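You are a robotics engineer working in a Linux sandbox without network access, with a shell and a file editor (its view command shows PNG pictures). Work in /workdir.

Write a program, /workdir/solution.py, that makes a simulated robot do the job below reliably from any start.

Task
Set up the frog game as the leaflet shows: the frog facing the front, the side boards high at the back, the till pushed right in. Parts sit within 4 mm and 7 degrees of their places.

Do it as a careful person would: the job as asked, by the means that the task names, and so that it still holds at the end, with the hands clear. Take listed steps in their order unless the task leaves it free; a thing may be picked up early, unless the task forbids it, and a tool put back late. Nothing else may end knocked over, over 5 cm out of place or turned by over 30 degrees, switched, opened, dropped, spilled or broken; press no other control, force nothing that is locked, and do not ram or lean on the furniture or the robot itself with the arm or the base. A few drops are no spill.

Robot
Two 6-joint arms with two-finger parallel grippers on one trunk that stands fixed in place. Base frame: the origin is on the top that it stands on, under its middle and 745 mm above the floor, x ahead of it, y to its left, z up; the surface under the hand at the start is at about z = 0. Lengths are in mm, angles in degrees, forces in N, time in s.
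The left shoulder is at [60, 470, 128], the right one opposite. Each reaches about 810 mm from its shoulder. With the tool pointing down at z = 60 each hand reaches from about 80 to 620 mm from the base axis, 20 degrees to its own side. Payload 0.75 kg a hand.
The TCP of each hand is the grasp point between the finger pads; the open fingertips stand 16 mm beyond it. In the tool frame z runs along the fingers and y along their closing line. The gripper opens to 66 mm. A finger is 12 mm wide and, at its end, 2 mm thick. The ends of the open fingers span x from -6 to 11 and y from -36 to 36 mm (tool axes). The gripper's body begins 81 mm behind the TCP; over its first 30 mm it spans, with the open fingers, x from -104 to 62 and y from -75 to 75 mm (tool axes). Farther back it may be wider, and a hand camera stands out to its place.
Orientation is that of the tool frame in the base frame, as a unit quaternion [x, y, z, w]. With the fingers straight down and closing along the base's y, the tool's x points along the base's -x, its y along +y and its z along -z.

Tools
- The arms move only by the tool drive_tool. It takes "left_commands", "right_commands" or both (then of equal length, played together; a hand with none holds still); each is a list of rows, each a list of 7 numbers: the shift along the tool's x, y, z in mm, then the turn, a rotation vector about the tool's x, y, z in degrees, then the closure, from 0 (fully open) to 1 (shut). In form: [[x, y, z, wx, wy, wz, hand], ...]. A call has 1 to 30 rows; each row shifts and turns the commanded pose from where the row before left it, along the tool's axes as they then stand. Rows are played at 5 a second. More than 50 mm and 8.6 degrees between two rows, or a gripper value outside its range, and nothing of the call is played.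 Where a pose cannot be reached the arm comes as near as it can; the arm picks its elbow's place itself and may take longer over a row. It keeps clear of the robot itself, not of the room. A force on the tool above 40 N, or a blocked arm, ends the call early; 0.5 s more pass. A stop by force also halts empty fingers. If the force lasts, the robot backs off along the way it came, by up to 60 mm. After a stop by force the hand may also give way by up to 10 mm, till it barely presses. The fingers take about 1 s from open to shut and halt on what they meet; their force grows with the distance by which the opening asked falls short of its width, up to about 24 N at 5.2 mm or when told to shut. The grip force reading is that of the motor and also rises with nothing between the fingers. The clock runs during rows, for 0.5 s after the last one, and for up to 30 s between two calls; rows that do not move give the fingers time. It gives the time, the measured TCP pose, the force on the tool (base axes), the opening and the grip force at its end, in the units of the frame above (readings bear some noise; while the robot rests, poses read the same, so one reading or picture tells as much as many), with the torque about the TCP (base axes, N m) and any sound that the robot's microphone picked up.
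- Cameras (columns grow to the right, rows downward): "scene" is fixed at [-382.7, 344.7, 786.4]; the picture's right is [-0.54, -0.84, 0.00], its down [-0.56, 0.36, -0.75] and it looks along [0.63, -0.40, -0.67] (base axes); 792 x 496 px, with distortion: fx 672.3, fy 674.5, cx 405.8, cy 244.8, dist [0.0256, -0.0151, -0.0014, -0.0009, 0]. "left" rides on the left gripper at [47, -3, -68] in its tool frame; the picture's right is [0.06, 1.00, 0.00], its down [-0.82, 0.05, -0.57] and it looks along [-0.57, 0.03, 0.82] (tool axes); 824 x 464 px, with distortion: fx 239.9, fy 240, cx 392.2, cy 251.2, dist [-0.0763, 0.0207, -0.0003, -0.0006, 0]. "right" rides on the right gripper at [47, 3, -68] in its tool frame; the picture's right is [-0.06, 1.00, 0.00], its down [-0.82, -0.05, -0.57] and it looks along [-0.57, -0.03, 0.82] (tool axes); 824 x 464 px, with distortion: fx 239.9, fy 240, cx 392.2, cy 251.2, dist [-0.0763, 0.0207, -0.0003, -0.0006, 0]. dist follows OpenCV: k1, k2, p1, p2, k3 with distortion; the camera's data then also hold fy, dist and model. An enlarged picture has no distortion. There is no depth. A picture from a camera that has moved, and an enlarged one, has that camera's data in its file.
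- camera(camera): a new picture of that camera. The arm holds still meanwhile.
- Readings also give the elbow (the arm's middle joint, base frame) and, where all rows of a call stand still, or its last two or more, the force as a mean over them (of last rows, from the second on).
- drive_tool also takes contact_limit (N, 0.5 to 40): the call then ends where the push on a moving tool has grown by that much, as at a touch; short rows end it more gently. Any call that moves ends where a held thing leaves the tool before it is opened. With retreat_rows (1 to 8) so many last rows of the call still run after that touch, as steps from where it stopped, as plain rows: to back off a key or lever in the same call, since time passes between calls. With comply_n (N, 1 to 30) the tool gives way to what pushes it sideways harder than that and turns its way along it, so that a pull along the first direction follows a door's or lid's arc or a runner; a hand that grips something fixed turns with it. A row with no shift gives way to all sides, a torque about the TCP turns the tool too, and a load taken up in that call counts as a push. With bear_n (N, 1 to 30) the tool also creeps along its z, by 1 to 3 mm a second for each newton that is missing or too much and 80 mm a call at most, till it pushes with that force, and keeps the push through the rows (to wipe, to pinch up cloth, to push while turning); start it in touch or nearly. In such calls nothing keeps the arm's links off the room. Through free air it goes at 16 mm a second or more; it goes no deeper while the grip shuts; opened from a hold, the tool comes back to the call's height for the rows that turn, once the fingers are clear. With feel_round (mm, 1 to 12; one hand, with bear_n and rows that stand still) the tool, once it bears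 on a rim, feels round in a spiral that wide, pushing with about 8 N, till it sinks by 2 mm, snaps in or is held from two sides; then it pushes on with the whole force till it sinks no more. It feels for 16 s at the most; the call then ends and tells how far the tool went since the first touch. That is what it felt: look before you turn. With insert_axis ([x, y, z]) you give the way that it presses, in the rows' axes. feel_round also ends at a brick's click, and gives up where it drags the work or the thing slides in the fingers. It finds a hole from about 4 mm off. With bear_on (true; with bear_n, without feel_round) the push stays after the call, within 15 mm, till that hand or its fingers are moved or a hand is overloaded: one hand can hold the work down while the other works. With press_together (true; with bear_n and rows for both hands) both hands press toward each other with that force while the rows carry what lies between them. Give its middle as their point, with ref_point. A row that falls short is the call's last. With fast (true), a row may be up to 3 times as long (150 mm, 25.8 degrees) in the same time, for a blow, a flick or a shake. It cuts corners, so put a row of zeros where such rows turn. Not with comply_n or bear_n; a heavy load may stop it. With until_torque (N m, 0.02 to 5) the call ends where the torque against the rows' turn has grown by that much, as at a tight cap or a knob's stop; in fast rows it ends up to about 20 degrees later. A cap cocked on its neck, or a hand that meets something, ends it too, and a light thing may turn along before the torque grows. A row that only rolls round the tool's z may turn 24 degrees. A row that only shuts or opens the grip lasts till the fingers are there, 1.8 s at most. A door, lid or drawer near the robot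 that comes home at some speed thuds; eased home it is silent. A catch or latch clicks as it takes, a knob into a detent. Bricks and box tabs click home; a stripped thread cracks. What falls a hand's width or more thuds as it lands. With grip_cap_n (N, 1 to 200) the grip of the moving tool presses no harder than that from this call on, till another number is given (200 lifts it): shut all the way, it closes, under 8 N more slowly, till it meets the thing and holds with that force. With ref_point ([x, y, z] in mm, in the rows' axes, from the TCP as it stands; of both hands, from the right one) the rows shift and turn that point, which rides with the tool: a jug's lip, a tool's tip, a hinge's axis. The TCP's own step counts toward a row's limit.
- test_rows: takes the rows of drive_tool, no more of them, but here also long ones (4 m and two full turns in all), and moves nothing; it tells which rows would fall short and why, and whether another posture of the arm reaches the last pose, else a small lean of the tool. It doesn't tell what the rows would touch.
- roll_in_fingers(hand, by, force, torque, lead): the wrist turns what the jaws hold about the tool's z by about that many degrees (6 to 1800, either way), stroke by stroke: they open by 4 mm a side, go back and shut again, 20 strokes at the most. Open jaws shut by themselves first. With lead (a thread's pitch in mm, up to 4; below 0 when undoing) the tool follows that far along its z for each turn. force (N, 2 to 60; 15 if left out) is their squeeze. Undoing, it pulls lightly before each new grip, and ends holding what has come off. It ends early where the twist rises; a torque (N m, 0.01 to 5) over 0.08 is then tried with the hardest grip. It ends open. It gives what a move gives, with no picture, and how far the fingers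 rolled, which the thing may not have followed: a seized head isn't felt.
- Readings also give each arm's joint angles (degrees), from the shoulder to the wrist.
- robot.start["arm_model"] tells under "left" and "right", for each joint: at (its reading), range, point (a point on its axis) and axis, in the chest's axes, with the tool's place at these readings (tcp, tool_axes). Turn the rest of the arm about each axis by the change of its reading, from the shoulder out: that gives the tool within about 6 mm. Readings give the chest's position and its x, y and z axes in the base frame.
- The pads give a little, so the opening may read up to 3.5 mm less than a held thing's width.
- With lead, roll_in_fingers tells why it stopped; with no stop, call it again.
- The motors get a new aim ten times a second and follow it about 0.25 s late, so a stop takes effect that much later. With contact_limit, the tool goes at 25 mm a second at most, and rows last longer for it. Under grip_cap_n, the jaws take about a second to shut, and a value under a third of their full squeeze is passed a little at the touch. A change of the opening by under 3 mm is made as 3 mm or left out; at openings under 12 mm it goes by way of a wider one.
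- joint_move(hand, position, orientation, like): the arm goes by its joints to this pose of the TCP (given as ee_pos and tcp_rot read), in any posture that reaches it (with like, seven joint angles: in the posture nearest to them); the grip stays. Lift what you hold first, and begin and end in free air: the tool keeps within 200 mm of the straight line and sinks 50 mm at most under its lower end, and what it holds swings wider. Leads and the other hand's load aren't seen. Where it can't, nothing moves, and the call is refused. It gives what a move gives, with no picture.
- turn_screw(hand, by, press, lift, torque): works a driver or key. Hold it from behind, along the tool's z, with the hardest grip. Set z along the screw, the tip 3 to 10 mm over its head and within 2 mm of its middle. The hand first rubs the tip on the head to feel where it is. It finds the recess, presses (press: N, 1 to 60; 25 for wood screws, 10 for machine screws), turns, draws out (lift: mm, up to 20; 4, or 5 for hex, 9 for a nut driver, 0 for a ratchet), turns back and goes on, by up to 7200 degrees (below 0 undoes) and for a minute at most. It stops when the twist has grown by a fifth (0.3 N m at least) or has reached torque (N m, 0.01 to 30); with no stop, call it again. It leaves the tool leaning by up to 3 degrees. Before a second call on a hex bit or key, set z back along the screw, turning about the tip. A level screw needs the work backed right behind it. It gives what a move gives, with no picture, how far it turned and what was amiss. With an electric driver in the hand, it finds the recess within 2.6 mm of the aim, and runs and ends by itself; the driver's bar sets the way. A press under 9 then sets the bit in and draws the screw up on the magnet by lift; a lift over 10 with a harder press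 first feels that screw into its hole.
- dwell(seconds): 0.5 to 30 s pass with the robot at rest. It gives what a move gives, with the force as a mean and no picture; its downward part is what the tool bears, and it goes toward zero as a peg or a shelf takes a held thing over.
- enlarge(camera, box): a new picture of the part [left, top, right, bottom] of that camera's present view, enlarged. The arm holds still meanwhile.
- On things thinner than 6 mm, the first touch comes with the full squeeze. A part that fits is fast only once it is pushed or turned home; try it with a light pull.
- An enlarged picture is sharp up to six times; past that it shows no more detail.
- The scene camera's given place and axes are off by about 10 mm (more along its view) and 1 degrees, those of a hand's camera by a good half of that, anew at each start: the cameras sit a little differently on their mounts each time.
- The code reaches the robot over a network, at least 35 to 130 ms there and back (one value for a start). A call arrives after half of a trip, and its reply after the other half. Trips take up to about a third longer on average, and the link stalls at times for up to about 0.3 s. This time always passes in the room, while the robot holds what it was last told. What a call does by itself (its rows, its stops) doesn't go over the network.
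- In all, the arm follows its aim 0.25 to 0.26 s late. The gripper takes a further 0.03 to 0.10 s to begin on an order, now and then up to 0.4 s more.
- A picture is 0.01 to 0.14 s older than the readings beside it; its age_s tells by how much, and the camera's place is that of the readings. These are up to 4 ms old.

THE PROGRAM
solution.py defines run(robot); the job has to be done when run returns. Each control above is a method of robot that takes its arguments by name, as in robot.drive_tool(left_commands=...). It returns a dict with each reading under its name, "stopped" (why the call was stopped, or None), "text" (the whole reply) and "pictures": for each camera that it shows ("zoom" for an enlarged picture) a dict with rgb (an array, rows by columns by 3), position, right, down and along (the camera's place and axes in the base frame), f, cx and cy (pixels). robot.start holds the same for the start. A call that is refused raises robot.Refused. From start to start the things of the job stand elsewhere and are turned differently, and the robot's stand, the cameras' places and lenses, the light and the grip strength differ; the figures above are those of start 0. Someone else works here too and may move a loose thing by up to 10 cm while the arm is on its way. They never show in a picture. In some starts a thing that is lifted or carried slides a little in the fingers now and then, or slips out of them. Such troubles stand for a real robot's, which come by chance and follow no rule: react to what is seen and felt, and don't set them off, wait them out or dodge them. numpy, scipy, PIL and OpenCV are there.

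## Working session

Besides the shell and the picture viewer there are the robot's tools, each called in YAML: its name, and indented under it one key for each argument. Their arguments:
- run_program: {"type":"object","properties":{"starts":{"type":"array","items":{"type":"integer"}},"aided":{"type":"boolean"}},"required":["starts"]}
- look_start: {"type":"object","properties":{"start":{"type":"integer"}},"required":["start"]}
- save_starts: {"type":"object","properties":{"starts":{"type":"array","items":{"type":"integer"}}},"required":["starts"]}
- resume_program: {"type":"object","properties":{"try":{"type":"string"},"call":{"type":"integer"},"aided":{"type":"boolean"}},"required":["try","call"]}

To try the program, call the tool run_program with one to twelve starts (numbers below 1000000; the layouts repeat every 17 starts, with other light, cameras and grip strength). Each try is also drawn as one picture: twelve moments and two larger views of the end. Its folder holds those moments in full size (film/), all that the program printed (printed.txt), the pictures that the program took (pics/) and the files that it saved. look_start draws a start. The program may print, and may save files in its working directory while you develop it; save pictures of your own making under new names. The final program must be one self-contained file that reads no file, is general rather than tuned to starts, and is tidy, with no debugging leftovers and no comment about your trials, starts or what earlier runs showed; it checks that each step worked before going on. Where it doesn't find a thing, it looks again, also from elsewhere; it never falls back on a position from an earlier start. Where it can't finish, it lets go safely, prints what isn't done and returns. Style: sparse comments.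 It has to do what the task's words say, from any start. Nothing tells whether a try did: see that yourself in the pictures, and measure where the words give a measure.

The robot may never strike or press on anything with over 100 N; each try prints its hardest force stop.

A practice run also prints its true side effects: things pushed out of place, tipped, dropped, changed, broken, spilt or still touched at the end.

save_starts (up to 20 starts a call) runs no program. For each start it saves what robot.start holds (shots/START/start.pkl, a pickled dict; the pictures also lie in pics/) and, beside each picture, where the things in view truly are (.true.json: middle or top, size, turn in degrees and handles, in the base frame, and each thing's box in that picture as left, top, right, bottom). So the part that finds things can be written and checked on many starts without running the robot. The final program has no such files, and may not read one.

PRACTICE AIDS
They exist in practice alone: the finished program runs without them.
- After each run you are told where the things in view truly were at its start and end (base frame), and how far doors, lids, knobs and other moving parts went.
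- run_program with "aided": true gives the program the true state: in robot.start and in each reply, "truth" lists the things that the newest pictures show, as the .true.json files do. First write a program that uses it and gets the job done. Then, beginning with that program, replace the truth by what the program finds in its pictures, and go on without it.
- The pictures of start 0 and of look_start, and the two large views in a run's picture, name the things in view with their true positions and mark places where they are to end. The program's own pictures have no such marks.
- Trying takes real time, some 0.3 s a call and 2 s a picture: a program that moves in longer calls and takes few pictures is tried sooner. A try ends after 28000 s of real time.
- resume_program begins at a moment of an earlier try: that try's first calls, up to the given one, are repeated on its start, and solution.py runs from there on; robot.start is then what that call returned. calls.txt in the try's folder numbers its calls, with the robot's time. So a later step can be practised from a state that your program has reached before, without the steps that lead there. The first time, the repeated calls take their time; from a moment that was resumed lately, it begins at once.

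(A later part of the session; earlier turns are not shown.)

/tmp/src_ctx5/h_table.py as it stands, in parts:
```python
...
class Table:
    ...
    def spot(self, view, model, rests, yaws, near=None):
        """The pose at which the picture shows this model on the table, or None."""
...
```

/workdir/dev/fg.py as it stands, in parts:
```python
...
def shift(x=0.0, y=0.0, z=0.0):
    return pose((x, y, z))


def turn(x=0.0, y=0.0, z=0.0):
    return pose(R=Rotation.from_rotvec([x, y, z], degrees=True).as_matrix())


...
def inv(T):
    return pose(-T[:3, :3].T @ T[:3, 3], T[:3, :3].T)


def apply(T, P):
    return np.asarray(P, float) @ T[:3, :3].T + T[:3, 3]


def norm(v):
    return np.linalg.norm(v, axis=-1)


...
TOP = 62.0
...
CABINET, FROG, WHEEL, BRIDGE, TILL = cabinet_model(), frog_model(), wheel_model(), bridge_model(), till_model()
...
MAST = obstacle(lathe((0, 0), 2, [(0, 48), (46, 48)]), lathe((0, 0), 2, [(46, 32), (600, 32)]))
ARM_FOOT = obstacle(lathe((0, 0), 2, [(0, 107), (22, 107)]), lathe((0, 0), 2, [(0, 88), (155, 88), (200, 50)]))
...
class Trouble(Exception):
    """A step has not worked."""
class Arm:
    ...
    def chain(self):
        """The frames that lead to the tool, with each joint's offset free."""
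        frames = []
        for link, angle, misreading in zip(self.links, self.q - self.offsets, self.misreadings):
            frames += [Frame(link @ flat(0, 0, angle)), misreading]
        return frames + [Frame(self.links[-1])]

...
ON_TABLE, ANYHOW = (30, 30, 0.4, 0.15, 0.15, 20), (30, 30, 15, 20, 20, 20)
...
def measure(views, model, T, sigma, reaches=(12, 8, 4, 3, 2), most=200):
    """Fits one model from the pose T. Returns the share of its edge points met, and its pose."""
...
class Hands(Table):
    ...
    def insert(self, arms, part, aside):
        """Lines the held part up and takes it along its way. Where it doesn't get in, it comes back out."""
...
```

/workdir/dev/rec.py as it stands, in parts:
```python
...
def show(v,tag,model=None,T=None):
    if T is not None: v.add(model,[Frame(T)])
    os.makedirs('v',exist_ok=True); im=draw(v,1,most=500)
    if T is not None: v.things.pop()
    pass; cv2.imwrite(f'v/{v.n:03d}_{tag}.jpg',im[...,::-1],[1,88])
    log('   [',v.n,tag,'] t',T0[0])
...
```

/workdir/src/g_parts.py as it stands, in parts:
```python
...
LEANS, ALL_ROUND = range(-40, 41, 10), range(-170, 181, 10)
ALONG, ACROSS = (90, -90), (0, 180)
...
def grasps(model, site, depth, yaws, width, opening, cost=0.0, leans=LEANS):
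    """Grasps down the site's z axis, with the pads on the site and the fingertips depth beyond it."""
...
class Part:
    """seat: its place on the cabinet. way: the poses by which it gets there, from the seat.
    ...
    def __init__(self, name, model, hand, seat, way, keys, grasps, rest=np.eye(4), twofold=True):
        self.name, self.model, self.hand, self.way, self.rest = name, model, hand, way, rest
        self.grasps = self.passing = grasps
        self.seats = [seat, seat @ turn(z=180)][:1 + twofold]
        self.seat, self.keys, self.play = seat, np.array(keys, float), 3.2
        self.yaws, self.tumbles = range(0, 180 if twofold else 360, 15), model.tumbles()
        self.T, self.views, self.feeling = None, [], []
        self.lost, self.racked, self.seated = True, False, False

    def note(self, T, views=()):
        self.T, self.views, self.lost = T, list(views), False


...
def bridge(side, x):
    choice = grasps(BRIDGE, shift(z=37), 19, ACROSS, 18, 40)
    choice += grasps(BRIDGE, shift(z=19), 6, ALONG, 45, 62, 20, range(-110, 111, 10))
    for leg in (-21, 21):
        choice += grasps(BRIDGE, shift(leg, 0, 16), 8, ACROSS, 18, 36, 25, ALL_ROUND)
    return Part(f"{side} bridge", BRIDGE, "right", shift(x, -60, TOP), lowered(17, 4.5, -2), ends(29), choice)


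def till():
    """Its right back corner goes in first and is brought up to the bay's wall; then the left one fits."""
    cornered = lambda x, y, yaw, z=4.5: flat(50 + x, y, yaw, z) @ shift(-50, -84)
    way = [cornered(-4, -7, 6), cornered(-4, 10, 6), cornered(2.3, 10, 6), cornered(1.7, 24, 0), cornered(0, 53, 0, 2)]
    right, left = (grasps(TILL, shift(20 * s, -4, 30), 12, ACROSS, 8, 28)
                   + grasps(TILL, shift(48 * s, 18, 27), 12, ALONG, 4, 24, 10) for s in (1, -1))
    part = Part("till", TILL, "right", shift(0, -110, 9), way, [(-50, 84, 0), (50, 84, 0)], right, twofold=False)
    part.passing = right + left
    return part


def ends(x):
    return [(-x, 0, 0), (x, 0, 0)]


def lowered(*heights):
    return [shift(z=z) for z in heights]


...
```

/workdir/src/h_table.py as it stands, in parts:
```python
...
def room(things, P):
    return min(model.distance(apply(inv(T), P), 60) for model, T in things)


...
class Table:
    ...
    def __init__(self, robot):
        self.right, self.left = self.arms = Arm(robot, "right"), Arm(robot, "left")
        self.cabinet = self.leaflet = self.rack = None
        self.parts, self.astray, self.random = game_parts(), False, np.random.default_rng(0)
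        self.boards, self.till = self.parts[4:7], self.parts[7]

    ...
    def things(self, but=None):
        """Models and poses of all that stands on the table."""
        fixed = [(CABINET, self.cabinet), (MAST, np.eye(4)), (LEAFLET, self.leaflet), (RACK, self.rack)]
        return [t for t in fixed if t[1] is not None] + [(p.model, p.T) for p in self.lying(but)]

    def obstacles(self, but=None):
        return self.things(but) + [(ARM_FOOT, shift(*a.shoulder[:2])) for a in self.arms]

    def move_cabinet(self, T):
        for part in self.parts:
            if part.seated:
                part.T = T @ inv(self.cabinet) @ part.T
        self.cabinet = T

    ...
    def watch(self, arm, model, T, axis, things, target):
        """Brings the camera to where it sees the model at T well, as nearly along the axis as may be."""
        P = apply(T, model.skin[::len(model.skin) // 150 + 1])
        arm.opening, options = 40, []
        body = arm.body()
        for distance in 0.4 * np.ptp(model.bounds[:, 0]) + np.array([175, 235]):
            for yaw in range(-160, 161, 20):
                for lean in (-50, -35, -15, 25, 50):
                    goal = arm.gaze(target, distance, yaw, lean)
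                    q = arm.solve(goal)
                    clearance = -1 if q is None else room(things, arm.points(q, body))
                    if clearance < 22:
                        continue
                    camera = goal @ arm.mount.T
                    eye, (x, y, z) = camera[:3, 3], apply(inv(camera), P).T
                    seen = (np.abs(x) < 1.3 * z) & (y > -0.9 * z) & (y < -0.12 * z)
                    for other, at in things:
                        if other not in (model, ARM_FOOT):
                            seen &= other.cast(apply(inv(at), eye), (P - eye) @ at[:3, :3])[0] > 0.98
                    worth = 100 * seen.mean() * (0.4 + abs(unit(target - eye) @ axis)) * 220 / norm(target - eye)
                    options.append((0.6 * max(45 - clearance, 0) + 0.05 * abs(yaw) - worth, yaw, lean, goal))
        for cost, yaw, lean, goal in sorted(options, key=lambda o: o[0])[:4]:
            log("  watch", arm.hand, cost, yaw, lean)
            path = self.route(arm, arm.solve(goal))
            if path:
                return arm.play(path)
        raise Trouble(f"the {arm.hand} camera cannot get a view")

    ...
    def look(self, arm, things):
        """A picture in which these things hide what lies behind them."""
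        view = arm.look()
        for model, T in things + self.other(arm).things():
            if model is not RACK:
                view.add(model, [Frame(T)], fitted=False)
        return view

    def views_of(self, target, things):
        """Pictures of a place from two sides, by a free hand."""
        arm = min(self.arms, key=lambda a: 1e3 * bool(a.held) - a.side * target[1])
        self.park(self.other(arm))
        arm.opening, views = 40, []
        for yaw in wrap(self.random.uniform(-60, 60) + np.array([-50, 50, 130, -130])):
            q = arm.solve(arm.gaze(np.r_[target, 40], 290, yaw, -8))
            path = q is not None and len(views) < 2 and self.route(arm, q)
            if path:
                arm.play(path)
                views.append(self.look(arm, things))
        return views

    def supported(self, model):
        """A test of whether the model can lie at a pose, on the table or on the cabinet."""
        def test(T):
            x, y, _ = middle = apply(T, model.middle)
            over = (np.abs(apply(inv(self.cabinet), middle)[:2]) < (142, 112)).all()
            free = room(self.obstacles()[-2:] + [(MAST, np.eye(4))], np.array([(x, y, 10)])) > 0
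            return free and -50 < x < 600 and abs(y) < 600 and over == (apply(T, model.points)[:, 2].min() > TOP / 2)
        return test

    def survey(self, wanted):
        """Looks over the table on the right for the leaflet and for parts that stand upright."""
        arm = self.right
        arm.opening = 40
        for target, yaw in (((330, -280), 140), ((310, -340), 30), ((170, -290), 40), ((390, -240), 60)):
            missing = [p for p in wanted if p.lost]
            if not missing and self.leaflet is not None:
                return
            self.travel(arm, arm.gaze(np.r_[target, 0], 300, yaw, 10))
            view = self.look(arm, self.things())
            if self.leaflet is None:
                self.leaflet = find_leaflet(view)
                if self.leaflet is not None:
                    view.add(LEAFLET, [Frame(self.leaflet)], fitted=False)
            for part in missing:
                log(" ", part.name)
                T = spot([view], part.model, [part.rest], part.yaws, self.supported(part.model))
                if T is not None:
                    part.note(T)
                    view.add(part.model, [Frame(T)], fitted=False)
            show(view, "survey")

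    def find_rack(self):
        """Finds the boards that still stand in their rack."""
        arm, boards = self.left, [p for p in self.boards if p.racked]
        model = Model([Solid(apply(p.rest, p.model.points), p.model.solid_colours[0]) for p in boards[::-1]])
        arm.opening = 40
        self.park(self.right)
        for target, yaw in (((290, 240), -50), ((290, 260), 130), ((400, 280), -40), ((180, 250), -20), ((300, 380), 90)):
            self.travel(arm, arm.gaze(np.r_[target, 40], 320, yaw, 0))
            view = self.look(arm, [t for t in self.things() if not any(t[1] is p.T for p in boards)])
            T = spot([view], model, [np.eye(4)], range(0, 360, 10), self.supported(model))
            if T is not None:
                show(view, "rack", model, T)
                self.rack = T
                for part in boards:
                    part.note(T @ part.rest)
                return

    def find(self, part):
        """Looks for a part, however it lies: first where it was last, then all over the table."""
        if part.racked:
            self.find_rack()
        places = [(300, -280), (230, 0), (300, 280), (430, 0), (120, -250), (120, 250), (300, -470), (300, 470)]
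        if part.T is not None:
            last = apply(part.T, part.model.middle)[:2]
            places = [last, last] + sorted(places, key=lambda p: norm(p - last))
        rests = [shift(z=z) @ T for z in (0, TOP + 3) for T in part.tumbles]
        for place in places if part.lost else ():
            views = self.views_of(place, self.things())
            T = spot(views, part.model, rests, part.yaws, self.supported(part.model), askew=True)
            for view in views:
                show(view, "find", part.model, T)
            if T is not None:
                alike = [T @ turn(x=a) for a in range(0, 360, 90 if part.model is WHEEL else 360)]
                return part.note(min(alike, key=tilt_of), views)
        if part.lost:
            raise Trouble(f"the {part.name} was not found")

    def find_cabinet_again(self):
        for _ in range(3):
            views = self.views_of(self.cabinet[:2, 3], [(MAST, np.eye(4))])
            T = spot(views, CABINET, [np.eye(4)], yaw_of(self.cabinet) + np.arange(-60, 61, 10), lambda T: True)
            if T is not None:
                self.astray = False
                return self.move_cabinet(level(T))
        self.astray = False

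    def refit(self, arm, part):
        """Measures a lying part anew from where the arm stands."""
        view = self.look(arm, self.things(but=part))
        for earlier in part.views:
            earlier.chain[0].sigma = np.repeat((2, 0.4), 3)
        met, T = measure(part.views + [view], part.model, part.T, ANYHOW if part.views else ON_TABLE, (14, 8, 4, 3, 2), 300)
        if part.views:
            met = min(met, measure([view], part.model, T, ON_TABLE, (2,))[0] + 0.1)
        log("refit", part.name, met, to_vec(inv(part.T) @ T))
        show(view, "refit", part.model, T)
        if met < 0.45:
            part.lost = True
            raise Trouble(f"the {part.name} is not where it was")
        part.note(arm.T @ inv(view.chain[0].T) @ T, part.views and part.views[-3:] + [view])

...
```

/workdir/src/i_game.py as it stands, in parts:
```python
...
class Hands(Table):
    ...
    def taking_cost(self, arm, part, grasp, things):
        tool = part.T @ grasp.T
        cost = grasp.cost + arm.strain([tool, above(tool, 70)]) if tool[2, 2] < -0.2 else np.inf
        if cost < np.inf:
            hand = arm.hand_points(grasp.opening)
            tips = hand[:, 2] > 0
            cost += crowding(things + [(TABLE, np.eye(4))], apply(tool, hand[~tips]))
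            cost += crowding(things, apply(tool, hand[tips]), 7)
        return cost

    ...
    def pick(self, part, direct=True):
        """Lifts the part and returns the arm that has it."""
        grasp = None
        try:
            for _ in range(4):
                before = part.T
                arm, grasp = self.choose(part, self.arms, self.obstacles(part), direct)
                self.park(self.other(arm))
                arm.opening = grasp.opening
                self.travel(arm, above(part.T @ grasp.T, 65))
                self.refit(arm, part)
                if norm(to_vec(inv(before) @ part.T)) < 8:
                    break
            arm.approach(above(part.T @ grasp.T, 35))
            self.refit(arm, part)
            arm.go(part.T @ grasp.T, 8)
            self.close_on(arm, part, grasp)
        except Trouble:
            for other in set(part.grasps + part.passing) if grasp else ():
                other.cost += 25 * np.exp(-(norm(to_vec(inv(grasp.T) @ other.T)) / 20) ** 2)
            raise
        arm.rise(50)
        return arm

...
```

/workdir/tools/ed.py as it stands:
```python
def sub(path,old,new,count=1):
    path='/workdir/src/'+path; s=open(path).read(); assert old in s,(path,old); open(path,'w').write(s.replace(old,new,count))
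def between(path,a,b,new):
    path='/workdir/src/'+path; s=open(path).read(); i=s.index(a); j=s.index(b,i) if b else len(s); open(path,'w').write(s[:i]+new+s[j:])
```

View /tmp/a.png

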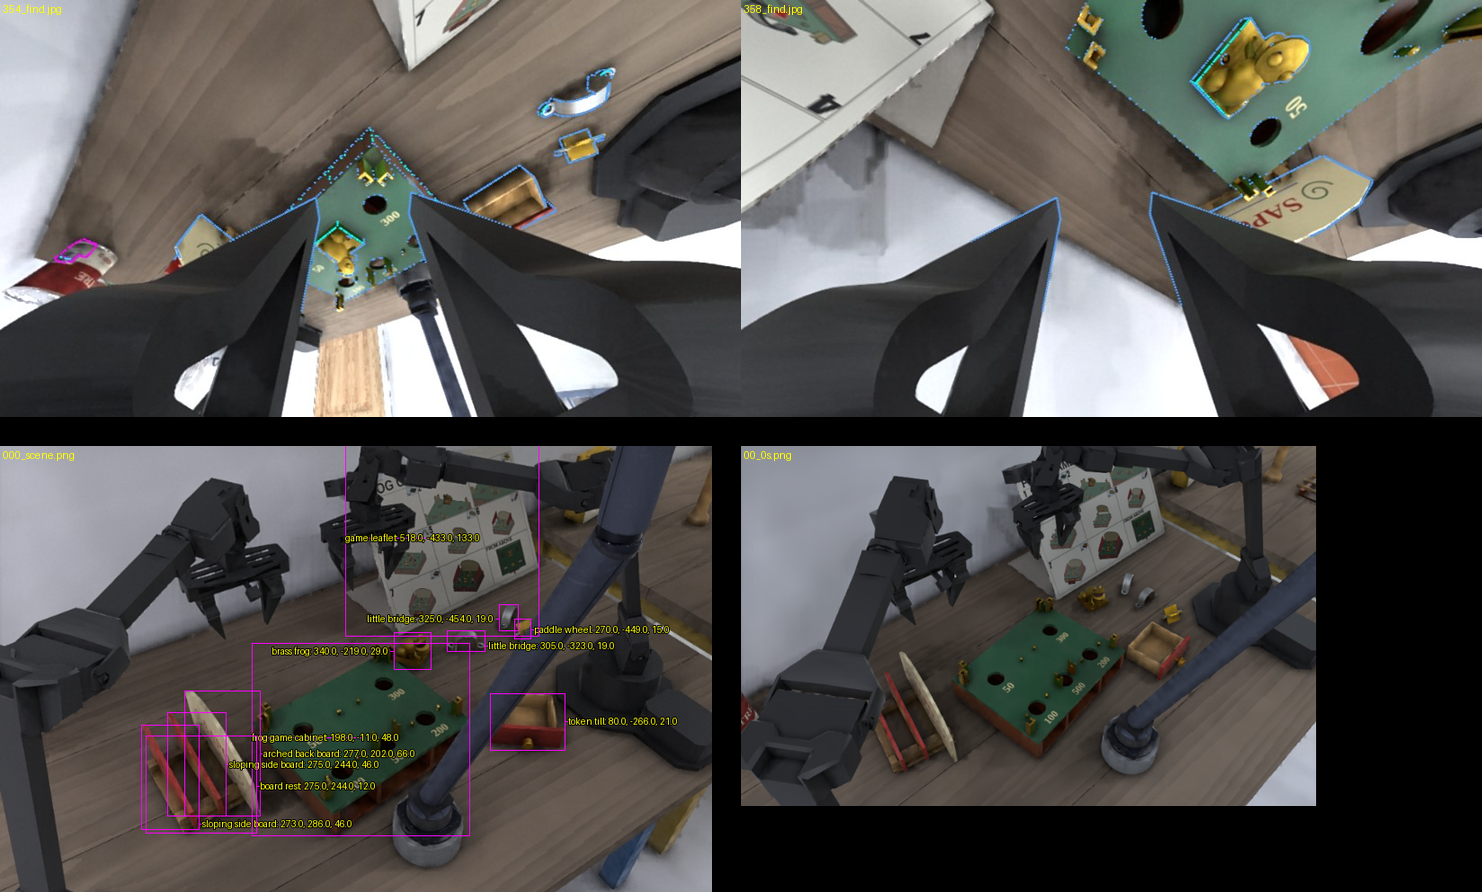

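```bash
cd /workdir; cat > /tmp/p.py <<'E'
from ed import *
between('h_table.py','    def obstacles(','    def move_cabinet','''    def obstacles(self, but=None):
        return self.things(but) + self.feet

''')
sub('h_table.py','''        self.cabinet = self.leaflet = self.rack = None
''','''        self.feet = [(ARM_FOOT, shift(*arm.shoulder[:2])) for arm in self.arms]
        self.cabinet = self.leaflet = self.rack = None
''')
between('h_table.py','    def supported(','    def survey','''    def plausible(self, model, place, within):
        """A test of whether a pose lies near the place, with the model on the table or on the cabinet."""
        def test(T):
            x, y, _ = middle = apply(T, model.middle)
            near = norm(middle[:2] - place) < within and -50 < x < 560 and abs(y) < 600
            over = (np.abs(apply(inv(self.cabinet), middle)[:2]) < (142, 112)).all()
            return (near and over == (apply(T, model.points)[:, 2].min() > TOP / 2)
                    and room(self.feet + [(MAST, np.eye(4))], np.array([(x, y, 10)])) > 0)
        return test

''')
sub('h_table.py','self.supported(part.model))','self.plausible(part.model, target, 300))')
sub('h_table.py','self.supported(model))','self.plausible(model, target, 300))')
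between('h_table.py','        if part.racked:\n            self.find_rack()','    def find_cabinet_again','''        model, part.lost = part.model, True
        if part.racked:
            self.find_rack()
        places = [(300, -280), (230, 0), (300, 280), (430, 0), (120, -250), (120, 250), (300, -470), (300, 470)]
        if part.T is not None:
            last = apply(part.T, model.middle)[:2]
            places = [last, last] + sorted(places, key=lambda p: norm(p - last))
        rests = [shift(z=z) @ T for z in (0, TOP + 3) for T in part.tumbles]
        for place in places if part.lost else ():
            views = self.views_of(place, self.things())
            T = spot(views, model, rests, part.yaws, self.plausible(model, place, 180), askew=True)
            for view in views:
                show(view, "find", model, T)
            if T is not None:
                settled = part not in self.boards and any(norm((T - rest)[2] * (30, 30, 30, 1)) < 1.5 for rest in rests)
                alike = [T @ turn(x=a) for a in range(0, 360, 90 if model is WHEEL else 360)]
                return part.note(min(alike, key=tilt_of), () if settled else views)
        if part.lost:
            raise Trouble(f"the {part.name} was not found")

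''')
sub('h_table.py','''                views.append(self.look(arm, things))
''','''                views.append(self.look(arm, things))
                views[-1].chain[0].sigma *= 3
''')
sub('h_table.py','''        for earlier in part.views:
            earlier.chain[0].sigma = np.repeat((2, 0.4), 3)
''','''        for earlier in part.views:
            earlier.chain[0].sigma = 3 * view.chain[0].sigma
''')
sub('h_table.py','''        for cost, yaw, lean, goal in sorted(options, key=lambda o: o[0])[:4]:
            log("  watch", arm.hand, cost, yaw, lean)
''','''        for _, goal in sorted(options, key=lambda o: o[0])[:4]:
            log("  watch", arm.hand, _, goal[:3, 3])
''')
sub('h_table.py','- worth, yaw, lean, goal))','- worth, goal))')
sub('g_parts.py','''        self.lost, self.racked, self.seated = True, False, False
''','''        self.lost, self.doubted, self.racked, self.seated = True, False, False, False
''')
sub('g_parts.py','self.T, self.views, self.lost = T, list(views), False','self.T, self.views, self.lost, self.doubted = T, list(views), False, False')
between('g_parts.py','    choice = grasps(BRIDGE, shift(z=37)','def till','''    choice = grasps(BRIDGE, shift(z=37), 19, ACROSS, 18, 40) + grasps(BRIDGE, shift(z=19), 6, ALONG, 45, 62, 20)
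    for leg in (-21, 21):
        choice += grasps(BRIDGE, shift(leg, 0, 16), 8, ACROSS, 18, 36, 25, ALL_ROUND)
    part = Part(f"{side} bridge", BRIDGE, "right", shift(x, -60, TOP), lowered(17, 4.5, -2), ends(29), choice)
    part.passing = choice + grasps(BRIDGE, shift(z=20), 6, ALONG, 45, 62, 20, np.outer((-1, 1), range(60, 111, 10)).flat)
    return part


''')
sub('i_game.py','''        except Trouble:
            for other in set(''','''        except Trouble:
            part.doubted = True
            for other in set(''')
sub('i_game.py','''            if part.lost:
                self.find(part)''','''            if part.lost or part.doubted:
                self.find(part)''')
sub('i_game.py','''        if cost < np.inf:
            self.place(arm, part)''','''        if cost < np.inf and arm.grasp in part.grasps:
            self.place(arm, part)''')
E
PYTHONPATH=tools python /tmp/p.py; ./build.sh; grep -n "supported" src/*.py dev/*.py | grep -v "^dev/fg"; python - <<'E'
import itertools
print(list(itertools.product((90,-90), __import__('numpy').outer((-1,1),range(60,111,10)).flat))[:14])
E
```

```text
dev/evalfind.py:47:        T=spot(V,part.model,rests,part.yaws,g.supported(part.model),True)
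dev/seefind.py:18:    T=spot(V,part.model,rests,part.yaws,g.supported(part.model),True); fg.measure=m0
[(90, np.int64(-60)), (90, np.int64(-70)), (90, np.int64(-80)), (90, np.int64(-90)), (90, np.int64(-100)), (90, np.int64(-110)), (90, np.int64(60)), (90, np.int64(70)), (90, np.int64(80)), (90, np.int64(90)), (90, np.int64(100)), (90, np.int64(110)), (-90, np.int64(-60)), (-90, np.int64(-70))]
```

```bash
cd /workdir; cat > /tmp/p.py <<'E'
from ed import *
between('h_table.py','''            if T is not None:
                settled =''','''        if part.lost:
            raise Trouble(f"the {part.name} was not found")''','''            if T is not None:
                if part not in self.boards and any(norm((T - rest)[2] * (30, 30, 30, 1)) < 1.5 for rest in part.tumbles):
                    views = []
                else:
                    T = measure(views, model, T, ANYHOW)[1]
                alike = [T @ turn(x=a) for a in range(0, 360, 90 if model is WHEEL else 360)]
                return part.note(min(alike, key=tilt_of), views)
''')
E
PYTHONPATH=tools python /tmp/p.py; ./build.sh; cd dev; sed -i 's/g.supported(part.model),True)/g.plausible(part.model,np.mean([apply(s["T"],np.array([47,0,-68])+290*np.array([-.24,0,.97]))[:2] for s in S],0),180),True)/' evalfind.py seefind.py;  (python evalfind.py 0 bridge,frog,board "VS=(2.1,.45)" > /tmp/e0.txt 2>&1 & python evalfind.py 1 bridge,frog,board "VS=(2.1,.45)" > /tmp/e1.txt 2>&1; wait); cat /tmp/e0.txt /tmp/e1.txt | grep -v "seen by 0 none" | cut -c1-100
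```

```text
548 113 frog seen by 2 ok [(1.74, 83), (1.74, 83)]
548 184 left bridge seen by 2 ok [(1.74, 90), (1.73, 90)]
548 193 left bridge seen by 2 BAD(9,99/90) [(1.52, 99), (1.51, 90)]
548 201 left bridge seen by 2 ok [(1.86, 90), (1.85, 90)]
548 398 left bridge seen by 2 BAD(6,73/90) [(1.61, 73), (1.59, 73)]
548 407 left bridge seen by 2 ok [(1.79, 90), (1.69, 90)]
548 415 left bridge seen by 2 none [(1.37, 90), (1.36, 88)]
548 609 right bridge seen by 2 ok [(1.95, 90), (1.93, 90)]
548 673 right bridge seen by up none []
548 705 left side board seen by 2 ok [(2.72, 90), (2.46, 90)]
548 713 left side board seen by 2 ok [(2.68, 90), (2.4, 90)]
548 721 left side board seen by 1 ok [(2.84, 90), (2.83, 90)]
552 124 frog seen by 2 ok [(1.93, 107), (1.86, 107)]
552 174 left bridge seen by 2 ok [(1.87, 90), (1.55, 92)]
552 182 left bridge seen by 2 ok [(1.63, 90), (1.58, 80)]
552 190 left bridge seen by 2 BAD(5,73/90) [(1.53, 73), (1.17, 90)]
552 402 left bridge seen by 2 ok [(1.71, 90), (1.67, 90)]
552 411 left bridge seen by 2 ok [(1.58, 90), (1.56, 90)]
552 419 left bridge seen by 2 ok [(1.5, 92), (1.43, 90)]
552 487 right bridge seen by 1 none [(1.14, 90), (1.12, 90)]
552 496 right bridge seen by 2 none [(1.22, 90), (1.06, 94)]
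552 506 right bridge seen by 1 none [(1.29, 90), (1.03, 101)]
552 979 left side board seen by 2 ok [(2.57, 90), (2.41, 90)]
557 127 frog seen by 2 ok [(2.01, 107), (1.94, 107)]
557 152 frog seen by up ok [(2.66, 0), (2.65, 0)]
557 254 left bridge seen by 2 ok [(1.68, 90), (1.68, 90)]
557 263 left bridge seen by 2 ok [(1.68, 90), (1.35, 89)]
557 272 left bridge seen by 2 ok [(1.59, 90), (1.58, 90)]
557 703 right bridge seen by 2 ok [(1.77, 90), (1.43, 89)]
557 712 right bridge seen by 2 ok [(1.63, 90), (1.37, 87)]
557 720 right bridge seen by 1 none [(1.35, 90), (1.35, 90)]
557 872 right bridge seen by 1 none [(0.96, 135), (0.95, 90)]
557 946 left side board seen by 2 ok [(2.77, 90), (2.77, 90)]
561 117 frog seen by 2 ok [(2.47, 83), (2.2, 81)]
561 190 left bridge seen by 2 ok [(1.91, 90), (1.75, 90)]
561 246 left bridge seen by 1 none [(1.41, 0), (1.32, 0)]
561 267 left bridge seen by 1 none []
561 614 right bridge seen by 2 ok [(1.86, 90), (1.84, 90)]
561 622 right bridge seen by 2 none [(1.43, 102), (1.42, 99)]
561 648 right bridge seen by 2 ok [(1.79, 90), (1.75, 90)]
561 724 left side board seen by 2 ok [(2.73, 90), (2.46, 90)]
550 121 frog seen by up none [(2.25, 0), (2.14, 0)]
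550 210 left bridge seen by 1 none [(1.18, 90), (1.0, 96)]
550 218 left bridge seen by 1 none [(1.04, 90), (0.96, 101)]
550 235 left bridge seen by 2 ok [(1.82, 90), (1.82, 90)]
550 423 right bridge seen by 2 ok [(1.64, 90), (1.62, 90)]
550 431 right bridge seen by 2 ok [(1.53, 90), (1.53, 90)]
550 439 right bridge seen by 2 ok [(1.88, 90), (1.55, 85)]
550 720 left side board seen by 2 ok [(2.89, 90), (2.89, 90)]
555 122 frog seen by 2 ok [(2.26, 107), (1.96, 106)]
555 146 frog seen by 2 ok [(2.11, 50), (2.11, 50)]
555 222 left bridge seen by 2 ok [(1.8, 90), (1.79, 90)]
555 330 left side board seen by 2 ok [(2.83, 90), (2.83, 90)]
560 110 frog seen by up ok [(2.2, 0), (2.2, 0)]
560 138 frog seen by 2 ok [(1.91, 107), (1.62, 105)]
560 146 frog seen by 2 ok [(1.95, 107), (1.67, 105)]
560 154 frog seen by 1 ok [(2.08, 107), (2.07, 107)]
560 178 frog seen by 2 ok [(2.2, 107), (2.19, 107)]
560 278 left bridge seen by 2 none [(2.07, 146), (2.01, 141)]
560 302 left bridge seen by up ok [(2.2, 0), (2.19, 0)]
560 365 right bridge seen by up ok [(2.34, 0), (2.34, 0)]
560 396 right bridge seen by 2 ok [(1.96, 90), (1.93, 90)]
560 423 right bridge seen by 2 ok [(1.71, 90), (1.7, 90)]
560 442 right bridge seen by 2 ok [(1.92, 90), (1.92, 90)]
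560 563 left side board seen by 2 ok [(2.74, 90), (2.74, 90)]
563 113 frog seen by up ok [(2.17, 0), (2.14, 0)]
563 214 left bridge seen by 1 BAD(10,75/90) [(1.53, 75), (1.51, 75)]
563 223 left bridge seen by 1 ok [(1.54, 90), (1.53, 90)]
563 231 left bridge seen by 1 none [(1.02, 90), (0.96, 135)]
563 696 right bridge seen by 2 BAD(12,82/90) [(1.59, 82), (1.58, 82)]
563 704 right bridge seen by 2 BAD(11,90/90) [(1.72, 90), (1.72, 90)]
563 713 right bridge seen by 2 BAD(8,75/90) [(1.85, 75), (1.78, 90)]
563 745 right bridge seen by 2 ok [(1.68, 90), (1.67, 90)]
563 784 right bridge seen by 2 ok [(1.68, 90), (1.65, 90)]
563 859 left side board seen by 2 ok [(2.72, 90), (2.65, 90)]
563 877 left side board seen by 2 BAD(11,90/90) [(2.83, 90), (2.81, 90)]
```

```bash
cd /workdir; cat > solution.py <<'E'
import sys; sys.path.insert(0,'/workdir/dev')
from exp2 import run
E
cd dev; python sim.py 2>&1 | tail -16
```

```text
Traceback (most recent call last):
  File "/workdir/dev/sim.py", line 30, in <module>
    for run in ([a for a in sys.argv[1:] if len(a)>2] or RUNS[int(sys.argv[1])::2]):
                                                                  ~~~~~~~~^^^
IndexError: list index out of range
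```

run_program:
  starts: [548,550,552,555,557,560,561,563]
  aided: true

```text
start 548: the program ran to its end; ended at 1020 s after 561 calls; force stops 0; side effects: none; picture: runs/033_start548/film.png
truly, at the start (base frame, mm): frog game cabinet middle [199.0, -40.0, 48.0], turned -91.0 degrees; arched back board middle [400.0, 191.0, 66.0], turned 27.0 degrees; sloping side board middle [362.0, 266.0, 46.0], turned 27.0 degrees; little bridge middle [270.0, -295.0, 19.0], turned -68.0 degrees; sloping side board middle [381.0, 228.0, 46.0], turned 27.0 degrees; little bridge middle [344.0, -381.0, 19.0], turned -110.0 degrees; brass frog middle [375.0, -282.0, 29.0], turned -61.0 degrees; paddle wheel middle [253.0, -445.0, 15.0], turned -14.0 degrees; token till middle [158.0, -308.0, 21.0], turned -105.0 degrees; board rest middle [381.0, 228.0, 12.0], turned -63.0 degrees; game leaflet middle [537.0, -456.0, 133.0], turned -91.0 degrees
truly, at the end (base frame, mm): frog game cabinet middle [199.0, -40.0, 48.0], turned -91.0 degrees; arched back board middle [400.0, 192.0, 66.0], turned 27.0 degrees; sloping side board middle [202.0, 91.0, 100.0], turned -1.0 degrees; little bridge middle [141.0, 46.0, 81.0], turned 89.0 degrees; sloping side board middle [381.0, 229.0, 46.0], turned 27.0 degrees; little bridge middle [311.0, -223.0, 9.0], turned 134.0 degrees; brass frog middle [232.0, -41.0, 91.0], turned -90.0 degrees; paddle wheel middle [253.0, -445.0, 15.0], turned -14.0 degrees; token till middle [155.0, -307.0, 21.0], turned -104.0 degrees; board rest middle [381.0, 229.0, 12.0], turned -63.0 degrees; game leaflet middle [537.0, -456.0, 133.0], turned -91.0 degrees; brass polish tin middle [584.0, 465.0, 55.0], turned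 -77.0 degrees
Not in place: paddle wheel, right bridge, back board, right side board, till
972 s real

start 550: the program ran to its end; ended at 1592 s after 808 calls; force stops 0; side effects: none; picture: runs/033_start550/film.png
truly, at the start (base frame, mm): frog game cabinet middle [225.0, 16.0, 48.0], turned -82.0 degrees; arched back board middle [306.0, 236.0, 66.0], turned -10.0 degrees; sloping side board middle [320.0, 319.0, 46.0], turned -10.0 degrees; little bridge middle [235.0, -341.0, 19.0], turned -90.0 degrees; sloping side board middle [313.0, 277.0, 46.0], turned -10.0 degrees; little bridge middle [301.0, -348.0, 19.0], turned -63.0 degrees; brass frog middle [319.0, -244.0, 29.0], turned -99.0 degrees; paddle wheel middle [158.0, -340.0, 15.0], turned -15.0 degrees; token till middle [103.0, -226.0, 21.0], turned -83.0 degrees; board rest middle [313.0, 277.0, 12.0], turned -100.0 degrees; game leaflet middle [475.0, -392.0, 133.0], turned -90.0 degrees
truly, at the end (base frame, mm): frog game cabinet middle [225.0, 16.0, 48.0], turned -82.0 degrees; arched back board middle [306.0, 236.0, 66.0], turned -10.0 degrees; sloping side board middle [207.0, 146.0, 100.0], turned 8.0 degrees; little bridge middle [177.0, -76.0, 81.0], turned 99.0 degrees; sloping side board middle [313.0, 277.0, 46.0], turned -10.0 degrees; little bridge middle [154.0, 92.0, 81.0], turned -82.0 degrees; brass frog middle [257.0, 20.0, 91.0], turned -82.0 degrees; paddle wheel middle [158.0, -340.0, 15.0], turned -15.0 degrees; token till middle [103.0, -226.0, 21.0], turned -83.0 degrees; board rest middle [313.0, 277.0, 12.0], turned -100.0 degrees; game leaflet middle [475.0, -392.0, 133.0], turned -90.0 degrees; brass polish tin middle [515.0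, 520.0, 55.0], turned -80.0 degrees
Not in place: paddle wheel, back board, right side board, till
1424 s real

start 552: the program ran to its end; ended at 2174 s after 1106 calls; force stops 0; side effects: none; picture: runs/033_start552/film.png
truly, at the start (base frame, mm): frog game cabinet middle [186.0, -78.0, 48.0], turned -92.0 degrees; arched back board middle [229.0, 171.0, 66.0], turned -14.0 degrees; sloping side board middle [248.0, 252.0, 46.0], turned -14.0 degrees; little bridge middle [115.0, -328.0, 19.0], turned -73.0 degrees; sloping side board middle [239.0, 212.0, 46.0], turned -14.0 degrees; little bridge middle [326.0, -455.0, 19.0], turned -90.0 degrees; brass frog middle [421.0, -231.0, 29.0], turned -83.0 degrees; paddle wheel middle [267.0, -502.0, 15.0], turned 5.0 degrees; token till middle [262.0, -310.0, 21.0], turned -80.0 degrees; board rest middle [239.0, 212.0, 12.0], turned -104.0 degrees; game leaflet middle [495.0, -502.0, 133.0], turned -90.0 degrees; brass polish tin middle [515.0, 420.0, 55.0], turned -80.0 degrees
truly, at the end (base frame, mm): frog game cabinet middle [186.0, -78.0, 48.0], turned -92.0 degrees; arched back board middle [229.0, 171.0, 66.0], turned -14.0 degrees; sloping side board middle [192.0, 53.0, 100.0], turned -2.0 degrees; little bridge middle [122.0, -161.0, 81.0], turned 88.0 degrees; sloping side board middle [239.0, 212.0, 46.0], turned -14.0 degrees; little bridge middle [256.0, -461.0, 20.0], turned 37.0 degrees; brass frog middle [219.0, -79.0, 91.0], turned -93.0 degrees; paddle wheel middle [267.0, -504.0, 15.0], turned 6.0 degrees; token till middle [258.0, -308.0, 21.0], turned -80.0 degrees; board rest middle [239.0, 212.0, 12.0], turned -104.0 degrees; game leaflet middle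 [495.0, -502.0, 133.0], turned -90.0 degrees; brass polish tin middle [515.0, 420.0, 55.0], turned -80.0 degrees
Not in place: paddle wheel, left bridge, back board, right side board, till
1732 s real

start 555: the program ran to its end; ended at 1169 s after 613 calls; force stops 0; side effects: none; picture: runs/033_start555/film.png
truly, at the start (base frame, mm): frog game cabinet middle [234.0, -32.0, 48.0], turned -73.0 degrees; arched back board middle [405.0, 237.0, 66.0], turned -8.0 degrees; sloping side board middle [417.0, 320.0, 46.0], turned -8.0 degrees; little bridge middle [352.0, -303.0, 19.0], turned -84.0 degrees; sloping side board middle [411.0, 279.0, 46.0], turned -8.0 degrees; little bridge middle [413.0, -412.0, 19.0], turned -63.0 degrees; brass frog middle [423.0, -252.0, 29.0], turned -74.0 degrees; paddle wheel middle [291.0, -461.0, 15.0], turned 23.0 degrees; token till middle [230.0, -316.0, 21.0], turned -95.0 degrees; board rest middle [411.0, 279.0, 12.0], turned -98.0 degrees
truly, at the end (base frame, mm): frog game cabinet middle [234.0, -32.0, 48.0], turned -73.0 degrees; arched back board middle [405.0, 238.0, 66.0], turned -8.0 degrees; sloping side board middle [197.0, 94.0, 100.0], turned 17.0 degrees; little bridge middle [201.0, -130.0, 81.0], turned 107.0 degrees; sloping side board middle [411.0, 279.0, 46.0], turned -8.0 degrees; little bridge middle [449.0, -483.0, 9.0], turned -101.0 degrees; brass frog middle [266.0, -22.0, 91.0], turned -73.0 degrees; paddle wheel middle [291.0, -461.0, 15.0], turned 23.0 degrees; token till middle [229.0, -316.0, 21.0], turned -94.0 degrees; board rest middle [411.0, 279.0, 12.0], turned -98.0 degrees; game leaflet middle [589.0, -456.0, 133.0], turned -91.0 degrees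; brass polish tin middle [615.0, 470.0, 55.0], turned -80.0 degrees
Not in place: paddle wheel, left bridge, back board, right side board, till
1043 s real

start 557: the program ran to its end; ended at 1029 s after 568 calls; force stops 0; side effects: none; picture: runs/033_start557/film.png
truly, at the start (base frame, mm): frog game cabinet middle [200.0, -7.0, 48.0], turned -87.0 degrees; arched back board middle [257.0, 225.0, 66.0], turned 26.0 degrees; sloping side board middle [221.0, 300.0, 46.0], turned 26.0 degrees; little bridge middle [198.0, -278.0, 19.0], turned -103.0 degrees; sloping side board middle [239.0, 263.0, 46.0], turned 26.0 degrees; little bridge middle [323.0, -460.0, 19.0], turned -98.0 degrees; brass frog middle [337.0, -277.0, 29.0], turned -113.0 degrees; paddle wheel middle [201.0, -438.0, 15.0], turned 27.0 degrees; token till middle [84.0, -295.0, 21.0], turned -115.0 degrees; board rest middle [239.0, 263.0, 12.0], turned -64.0 degrees; game leaflet middle [519.0, -440.0, 133.0], turned -89.0 degrees
truly, at the end (base frame, mm): frog game cabinet middle [200.0, -7.0, 48.0], turned -87.0 degrees; arched back board middle [257.0, 225.0, 66.0], turned 25.0 degrees; sloping side board middle [193.0, 123.0, 100.0], turned 3.0 degrees; little bridge middle [145.0, -95.0, 81.0], turned -87.0 degrees; sloping side board middle [239.0, 263.0, 46.0], turned 25.0 degrees; little bridge middle [136.0, 75.0, 81.0], turned -87.0 degrees; brass frog middle [233.0, -5.0, 91.0], turned -87.0 degrees; paddle wheel middle [201.0, -438.0, 15.0], turned 27.0 degrees; token till middle [84.0, -295.0, 21.0], turned -115.0 degrees; board rest middle [239.0, 263.0, 12.0], turned -65.0 degrees; game leaflet middle [519.0, -440.0, 133.0], turned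 -89.0 degrees; brass polish tin middle [565.0, 470.0, 55.0], turned -80.0 degrees
Not in place: paddle wheel, back board, right side board, till
1037 s real

start 560: the program ran to its end; ended at 1841 s after 928 calls; force stops 0; side effects: none; picture: runs/033_start560/film.png
truly, at the start (base frame, mm): frog game cabinet middle [201.0, -62.0, 48.0], turned -87.0 degrees; arched back board middle [356.0, 202.0, 66.0], turned 8.0 degrees; sloping side board middle [345.0, 285.0, 46.0], turned 8.0 degrees; little bridge middle [402.0, -327.0, 19.0], turned -94.0 degrees; sloping side board middle [350.0, 244.0, 46.0], turned 8.0 degrees; little bridge middle [302.0, -317.0, 19.0], turned -104.0 degrees; brass frog middle [384.0, -237.0, 29.0], turned -85.0 degrees; paddle wheel middle [250.0, -445.0, 15.0], turned 33.0 degrees; token till middle [180.0, -308.0, 21.0], turned -73.0 degrees; board rest middle [350.0, 244.0, 12.0], turned -82.0 degrees; game leaflet middle [543.0, -454.0, 133.0], turned -88.0 degrees
truly, at the end (base frame, mm): frog game cabinet middle [201.0, -62.0, 48.0], turned -87.0 degrees; arched back board middle [356.0, 203.0, 66.0], turned 8.0 degrees; sloping side board middle [196.0, 69.0, 100.0], turned 2.0 degrees; little bridge middle [432.0, -284.0, 21.0], turned -49.0 degrees; sloping side board middle [350.0, 244.0, 46.0], turned 8.0 degrees; little bridge middle [137.0, 21.0, 81.0], turned -88.0 degrees; brass frog middle [234.0, -60.0, 91.0], turned -87.0 degrees; paddle wheel middle [250.0, -445.0, 15.0], turned 33.0 degrees; token till middle [180.0, -308.0, 21.0], turned -73.0 degrees; board rest middle [350.0, 244.0, 12.0], turned -82.0 degrees; game leaflet middle [543.0, -455.0, 133.0], turned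 -89.0 degrees; brass polish tin middle [565.0, 470.0, 55.0], turned -80.0 degrees
Not in place: paddle wheel, right bridge, back board, right side board, till
1547 s real

start 561: the program ran to its end; ended at 1588 s after 820 calls; force stops 0; side effects: none; picture: runs/033_start561/film.png
truly, at the start (base frame, mm): frog game cabinet middle [198.0, -11.0, 48.0], turned -83.0 degrees; arched back board middle [277.0, 202.0, 66.0], turned 3.0 degrees; sloping side board middle [273.0, 286.0, 46.0], turned 3.0 degrees; little bridge middle [305.0, -323.0, 19.0], turned -124.0 degrees; sloping side board middle [275.0, 244.0, 46.0], turned 3.0 degrees; little bridge middle [325.0, -454.0, 19.0], turned -64.0 degrees; brass frog middle [340.0, -219.0, 29.0], turned -60.0 degrees; paddle wheel middle [270.0, -449.0, 15.0], turned -2.0 degrees; token till middle [80.0, -266.0, 21.0], turned -128.0 degrees; board rest middle [275.0, 244.0, 12.0], turned -87.0 degrees; game leaflet middle [518.0, -433.0, 133.0], turned -86.0 degrees; brass polish tin middle [565.0, 470.0, 55.0], turned -80.0 degrees
truly, at the end (base frame, mm): frog game cabinet middle [198.0, -11.0, 48.0], turned -83.0 degrees; arched back board middle [277.0, 203.0, 66.0], turned 3.0 degrees; sloping side board middle [182.0, 119.0, 100.0], turned 7.0 degrees; little bridge middle [283.0, -221.0, 19.0], turned -83.0 degrees; sloping side board middle [274.0, 245.0, 46.0], turned 3.0 degrees; little bridge middle [328.0, -347.0, 9.0], turned -127.0 degrees; brass frog middle [231.0, -8.0, 91.0], turned -83.0 degrees; paddle wheel middle [270.0, -449.0, 15.0], turned -2.0 degrees; token till middle [80.0, -266.0, 21.0], turned -128.0 degrees; board rest middle [274.0, 245.0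, 12.0], turned -87.0 degrees; game leaflet middle [518.0, -433.0, 133.0], turned -86.0 degrees; brass polish tin middle [565.0, 470.0, 55.0], turned -80.0 degrees
Not in place: paddle wheel, left bridge, right bridge, back board, right side board, till
1353 s real

start 563: the program ran to its end; ended at 1239 s after 655 calls; force stops 0; side effects: none; picture: runs/033_start563/film.png
truly, at the start (base frame, mm): frog game cabinet middle [229.0, -12.0, 48.0], turned -71.0 degrees; arched back board middle [342.0, 241.0, 66.0], turned -20.0 degrees; sloping side board middle [370.0, 320.0, 46.0], turned -20.0 degrees; little bridge middle [290.0, -332.0, 19.0], turned -82.0 degrees; sloping side board middle [356.0, 280.0, 46.0], turned -20.0 degrees; little bridge middle [328.0, -440.0, 19.0], turned -87.0 degrees; brass frog middle [363.0, -259.0, 29.0], turned -55.0 degrees; paddle wheel middle [208.0, -468.0, 15.0], turned -14.0 degrees; token till middle [157.0, -292.0, 21.0], turned -77.0 degrees; board rest middle [356.0, 280.0, 12.0], turned -110.0 degrees; game leaflet middle [544.0, -418.0, 133.0], turned -91.0 degrees; brass polish tin middle [565.0, 470.0, 55.0], turned -80.0 degrees
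truly, at the end (base frame, mm): frog game cabinet middle [229.0, -12.0, 48.0], turned -71.0 degrees; arched back board middle [342.0, 240.0, 66.0], turned -20.0 degrees; sloping side board middle [187.0, 112.0, 100.0], turned 19.0 degrees; little bridge middle [211.0, -217.0, 19.0], turned -24.0 degrees; sloping side board middle [356.0, 280.0, 46.0], turned -20.0 degrees; little bridge middle [201.0, -111.0, 81.0], turned -71.0 degrees; brass frog middle [261.0, -1.0, 91.0], turned -71.0 degrees; paddle wheel middle [208.0, -468.0, 15.0], turned -14.0 degrees; token till middle [157.0, -291.0, 21.0], turned -76.0 degrees; board rest middle [356.0, 280.0, 12.0], turned -110.0 degrees; game leaflet middle [544.0, -418.0, 133.0], turned -92.0 degrees; brass polish tin middle [565.0, 470.0, 55.0], turned -80.0 degrees
Not in place: paddle wheel, left bridge, back board, right side board, till
1106 s real
```

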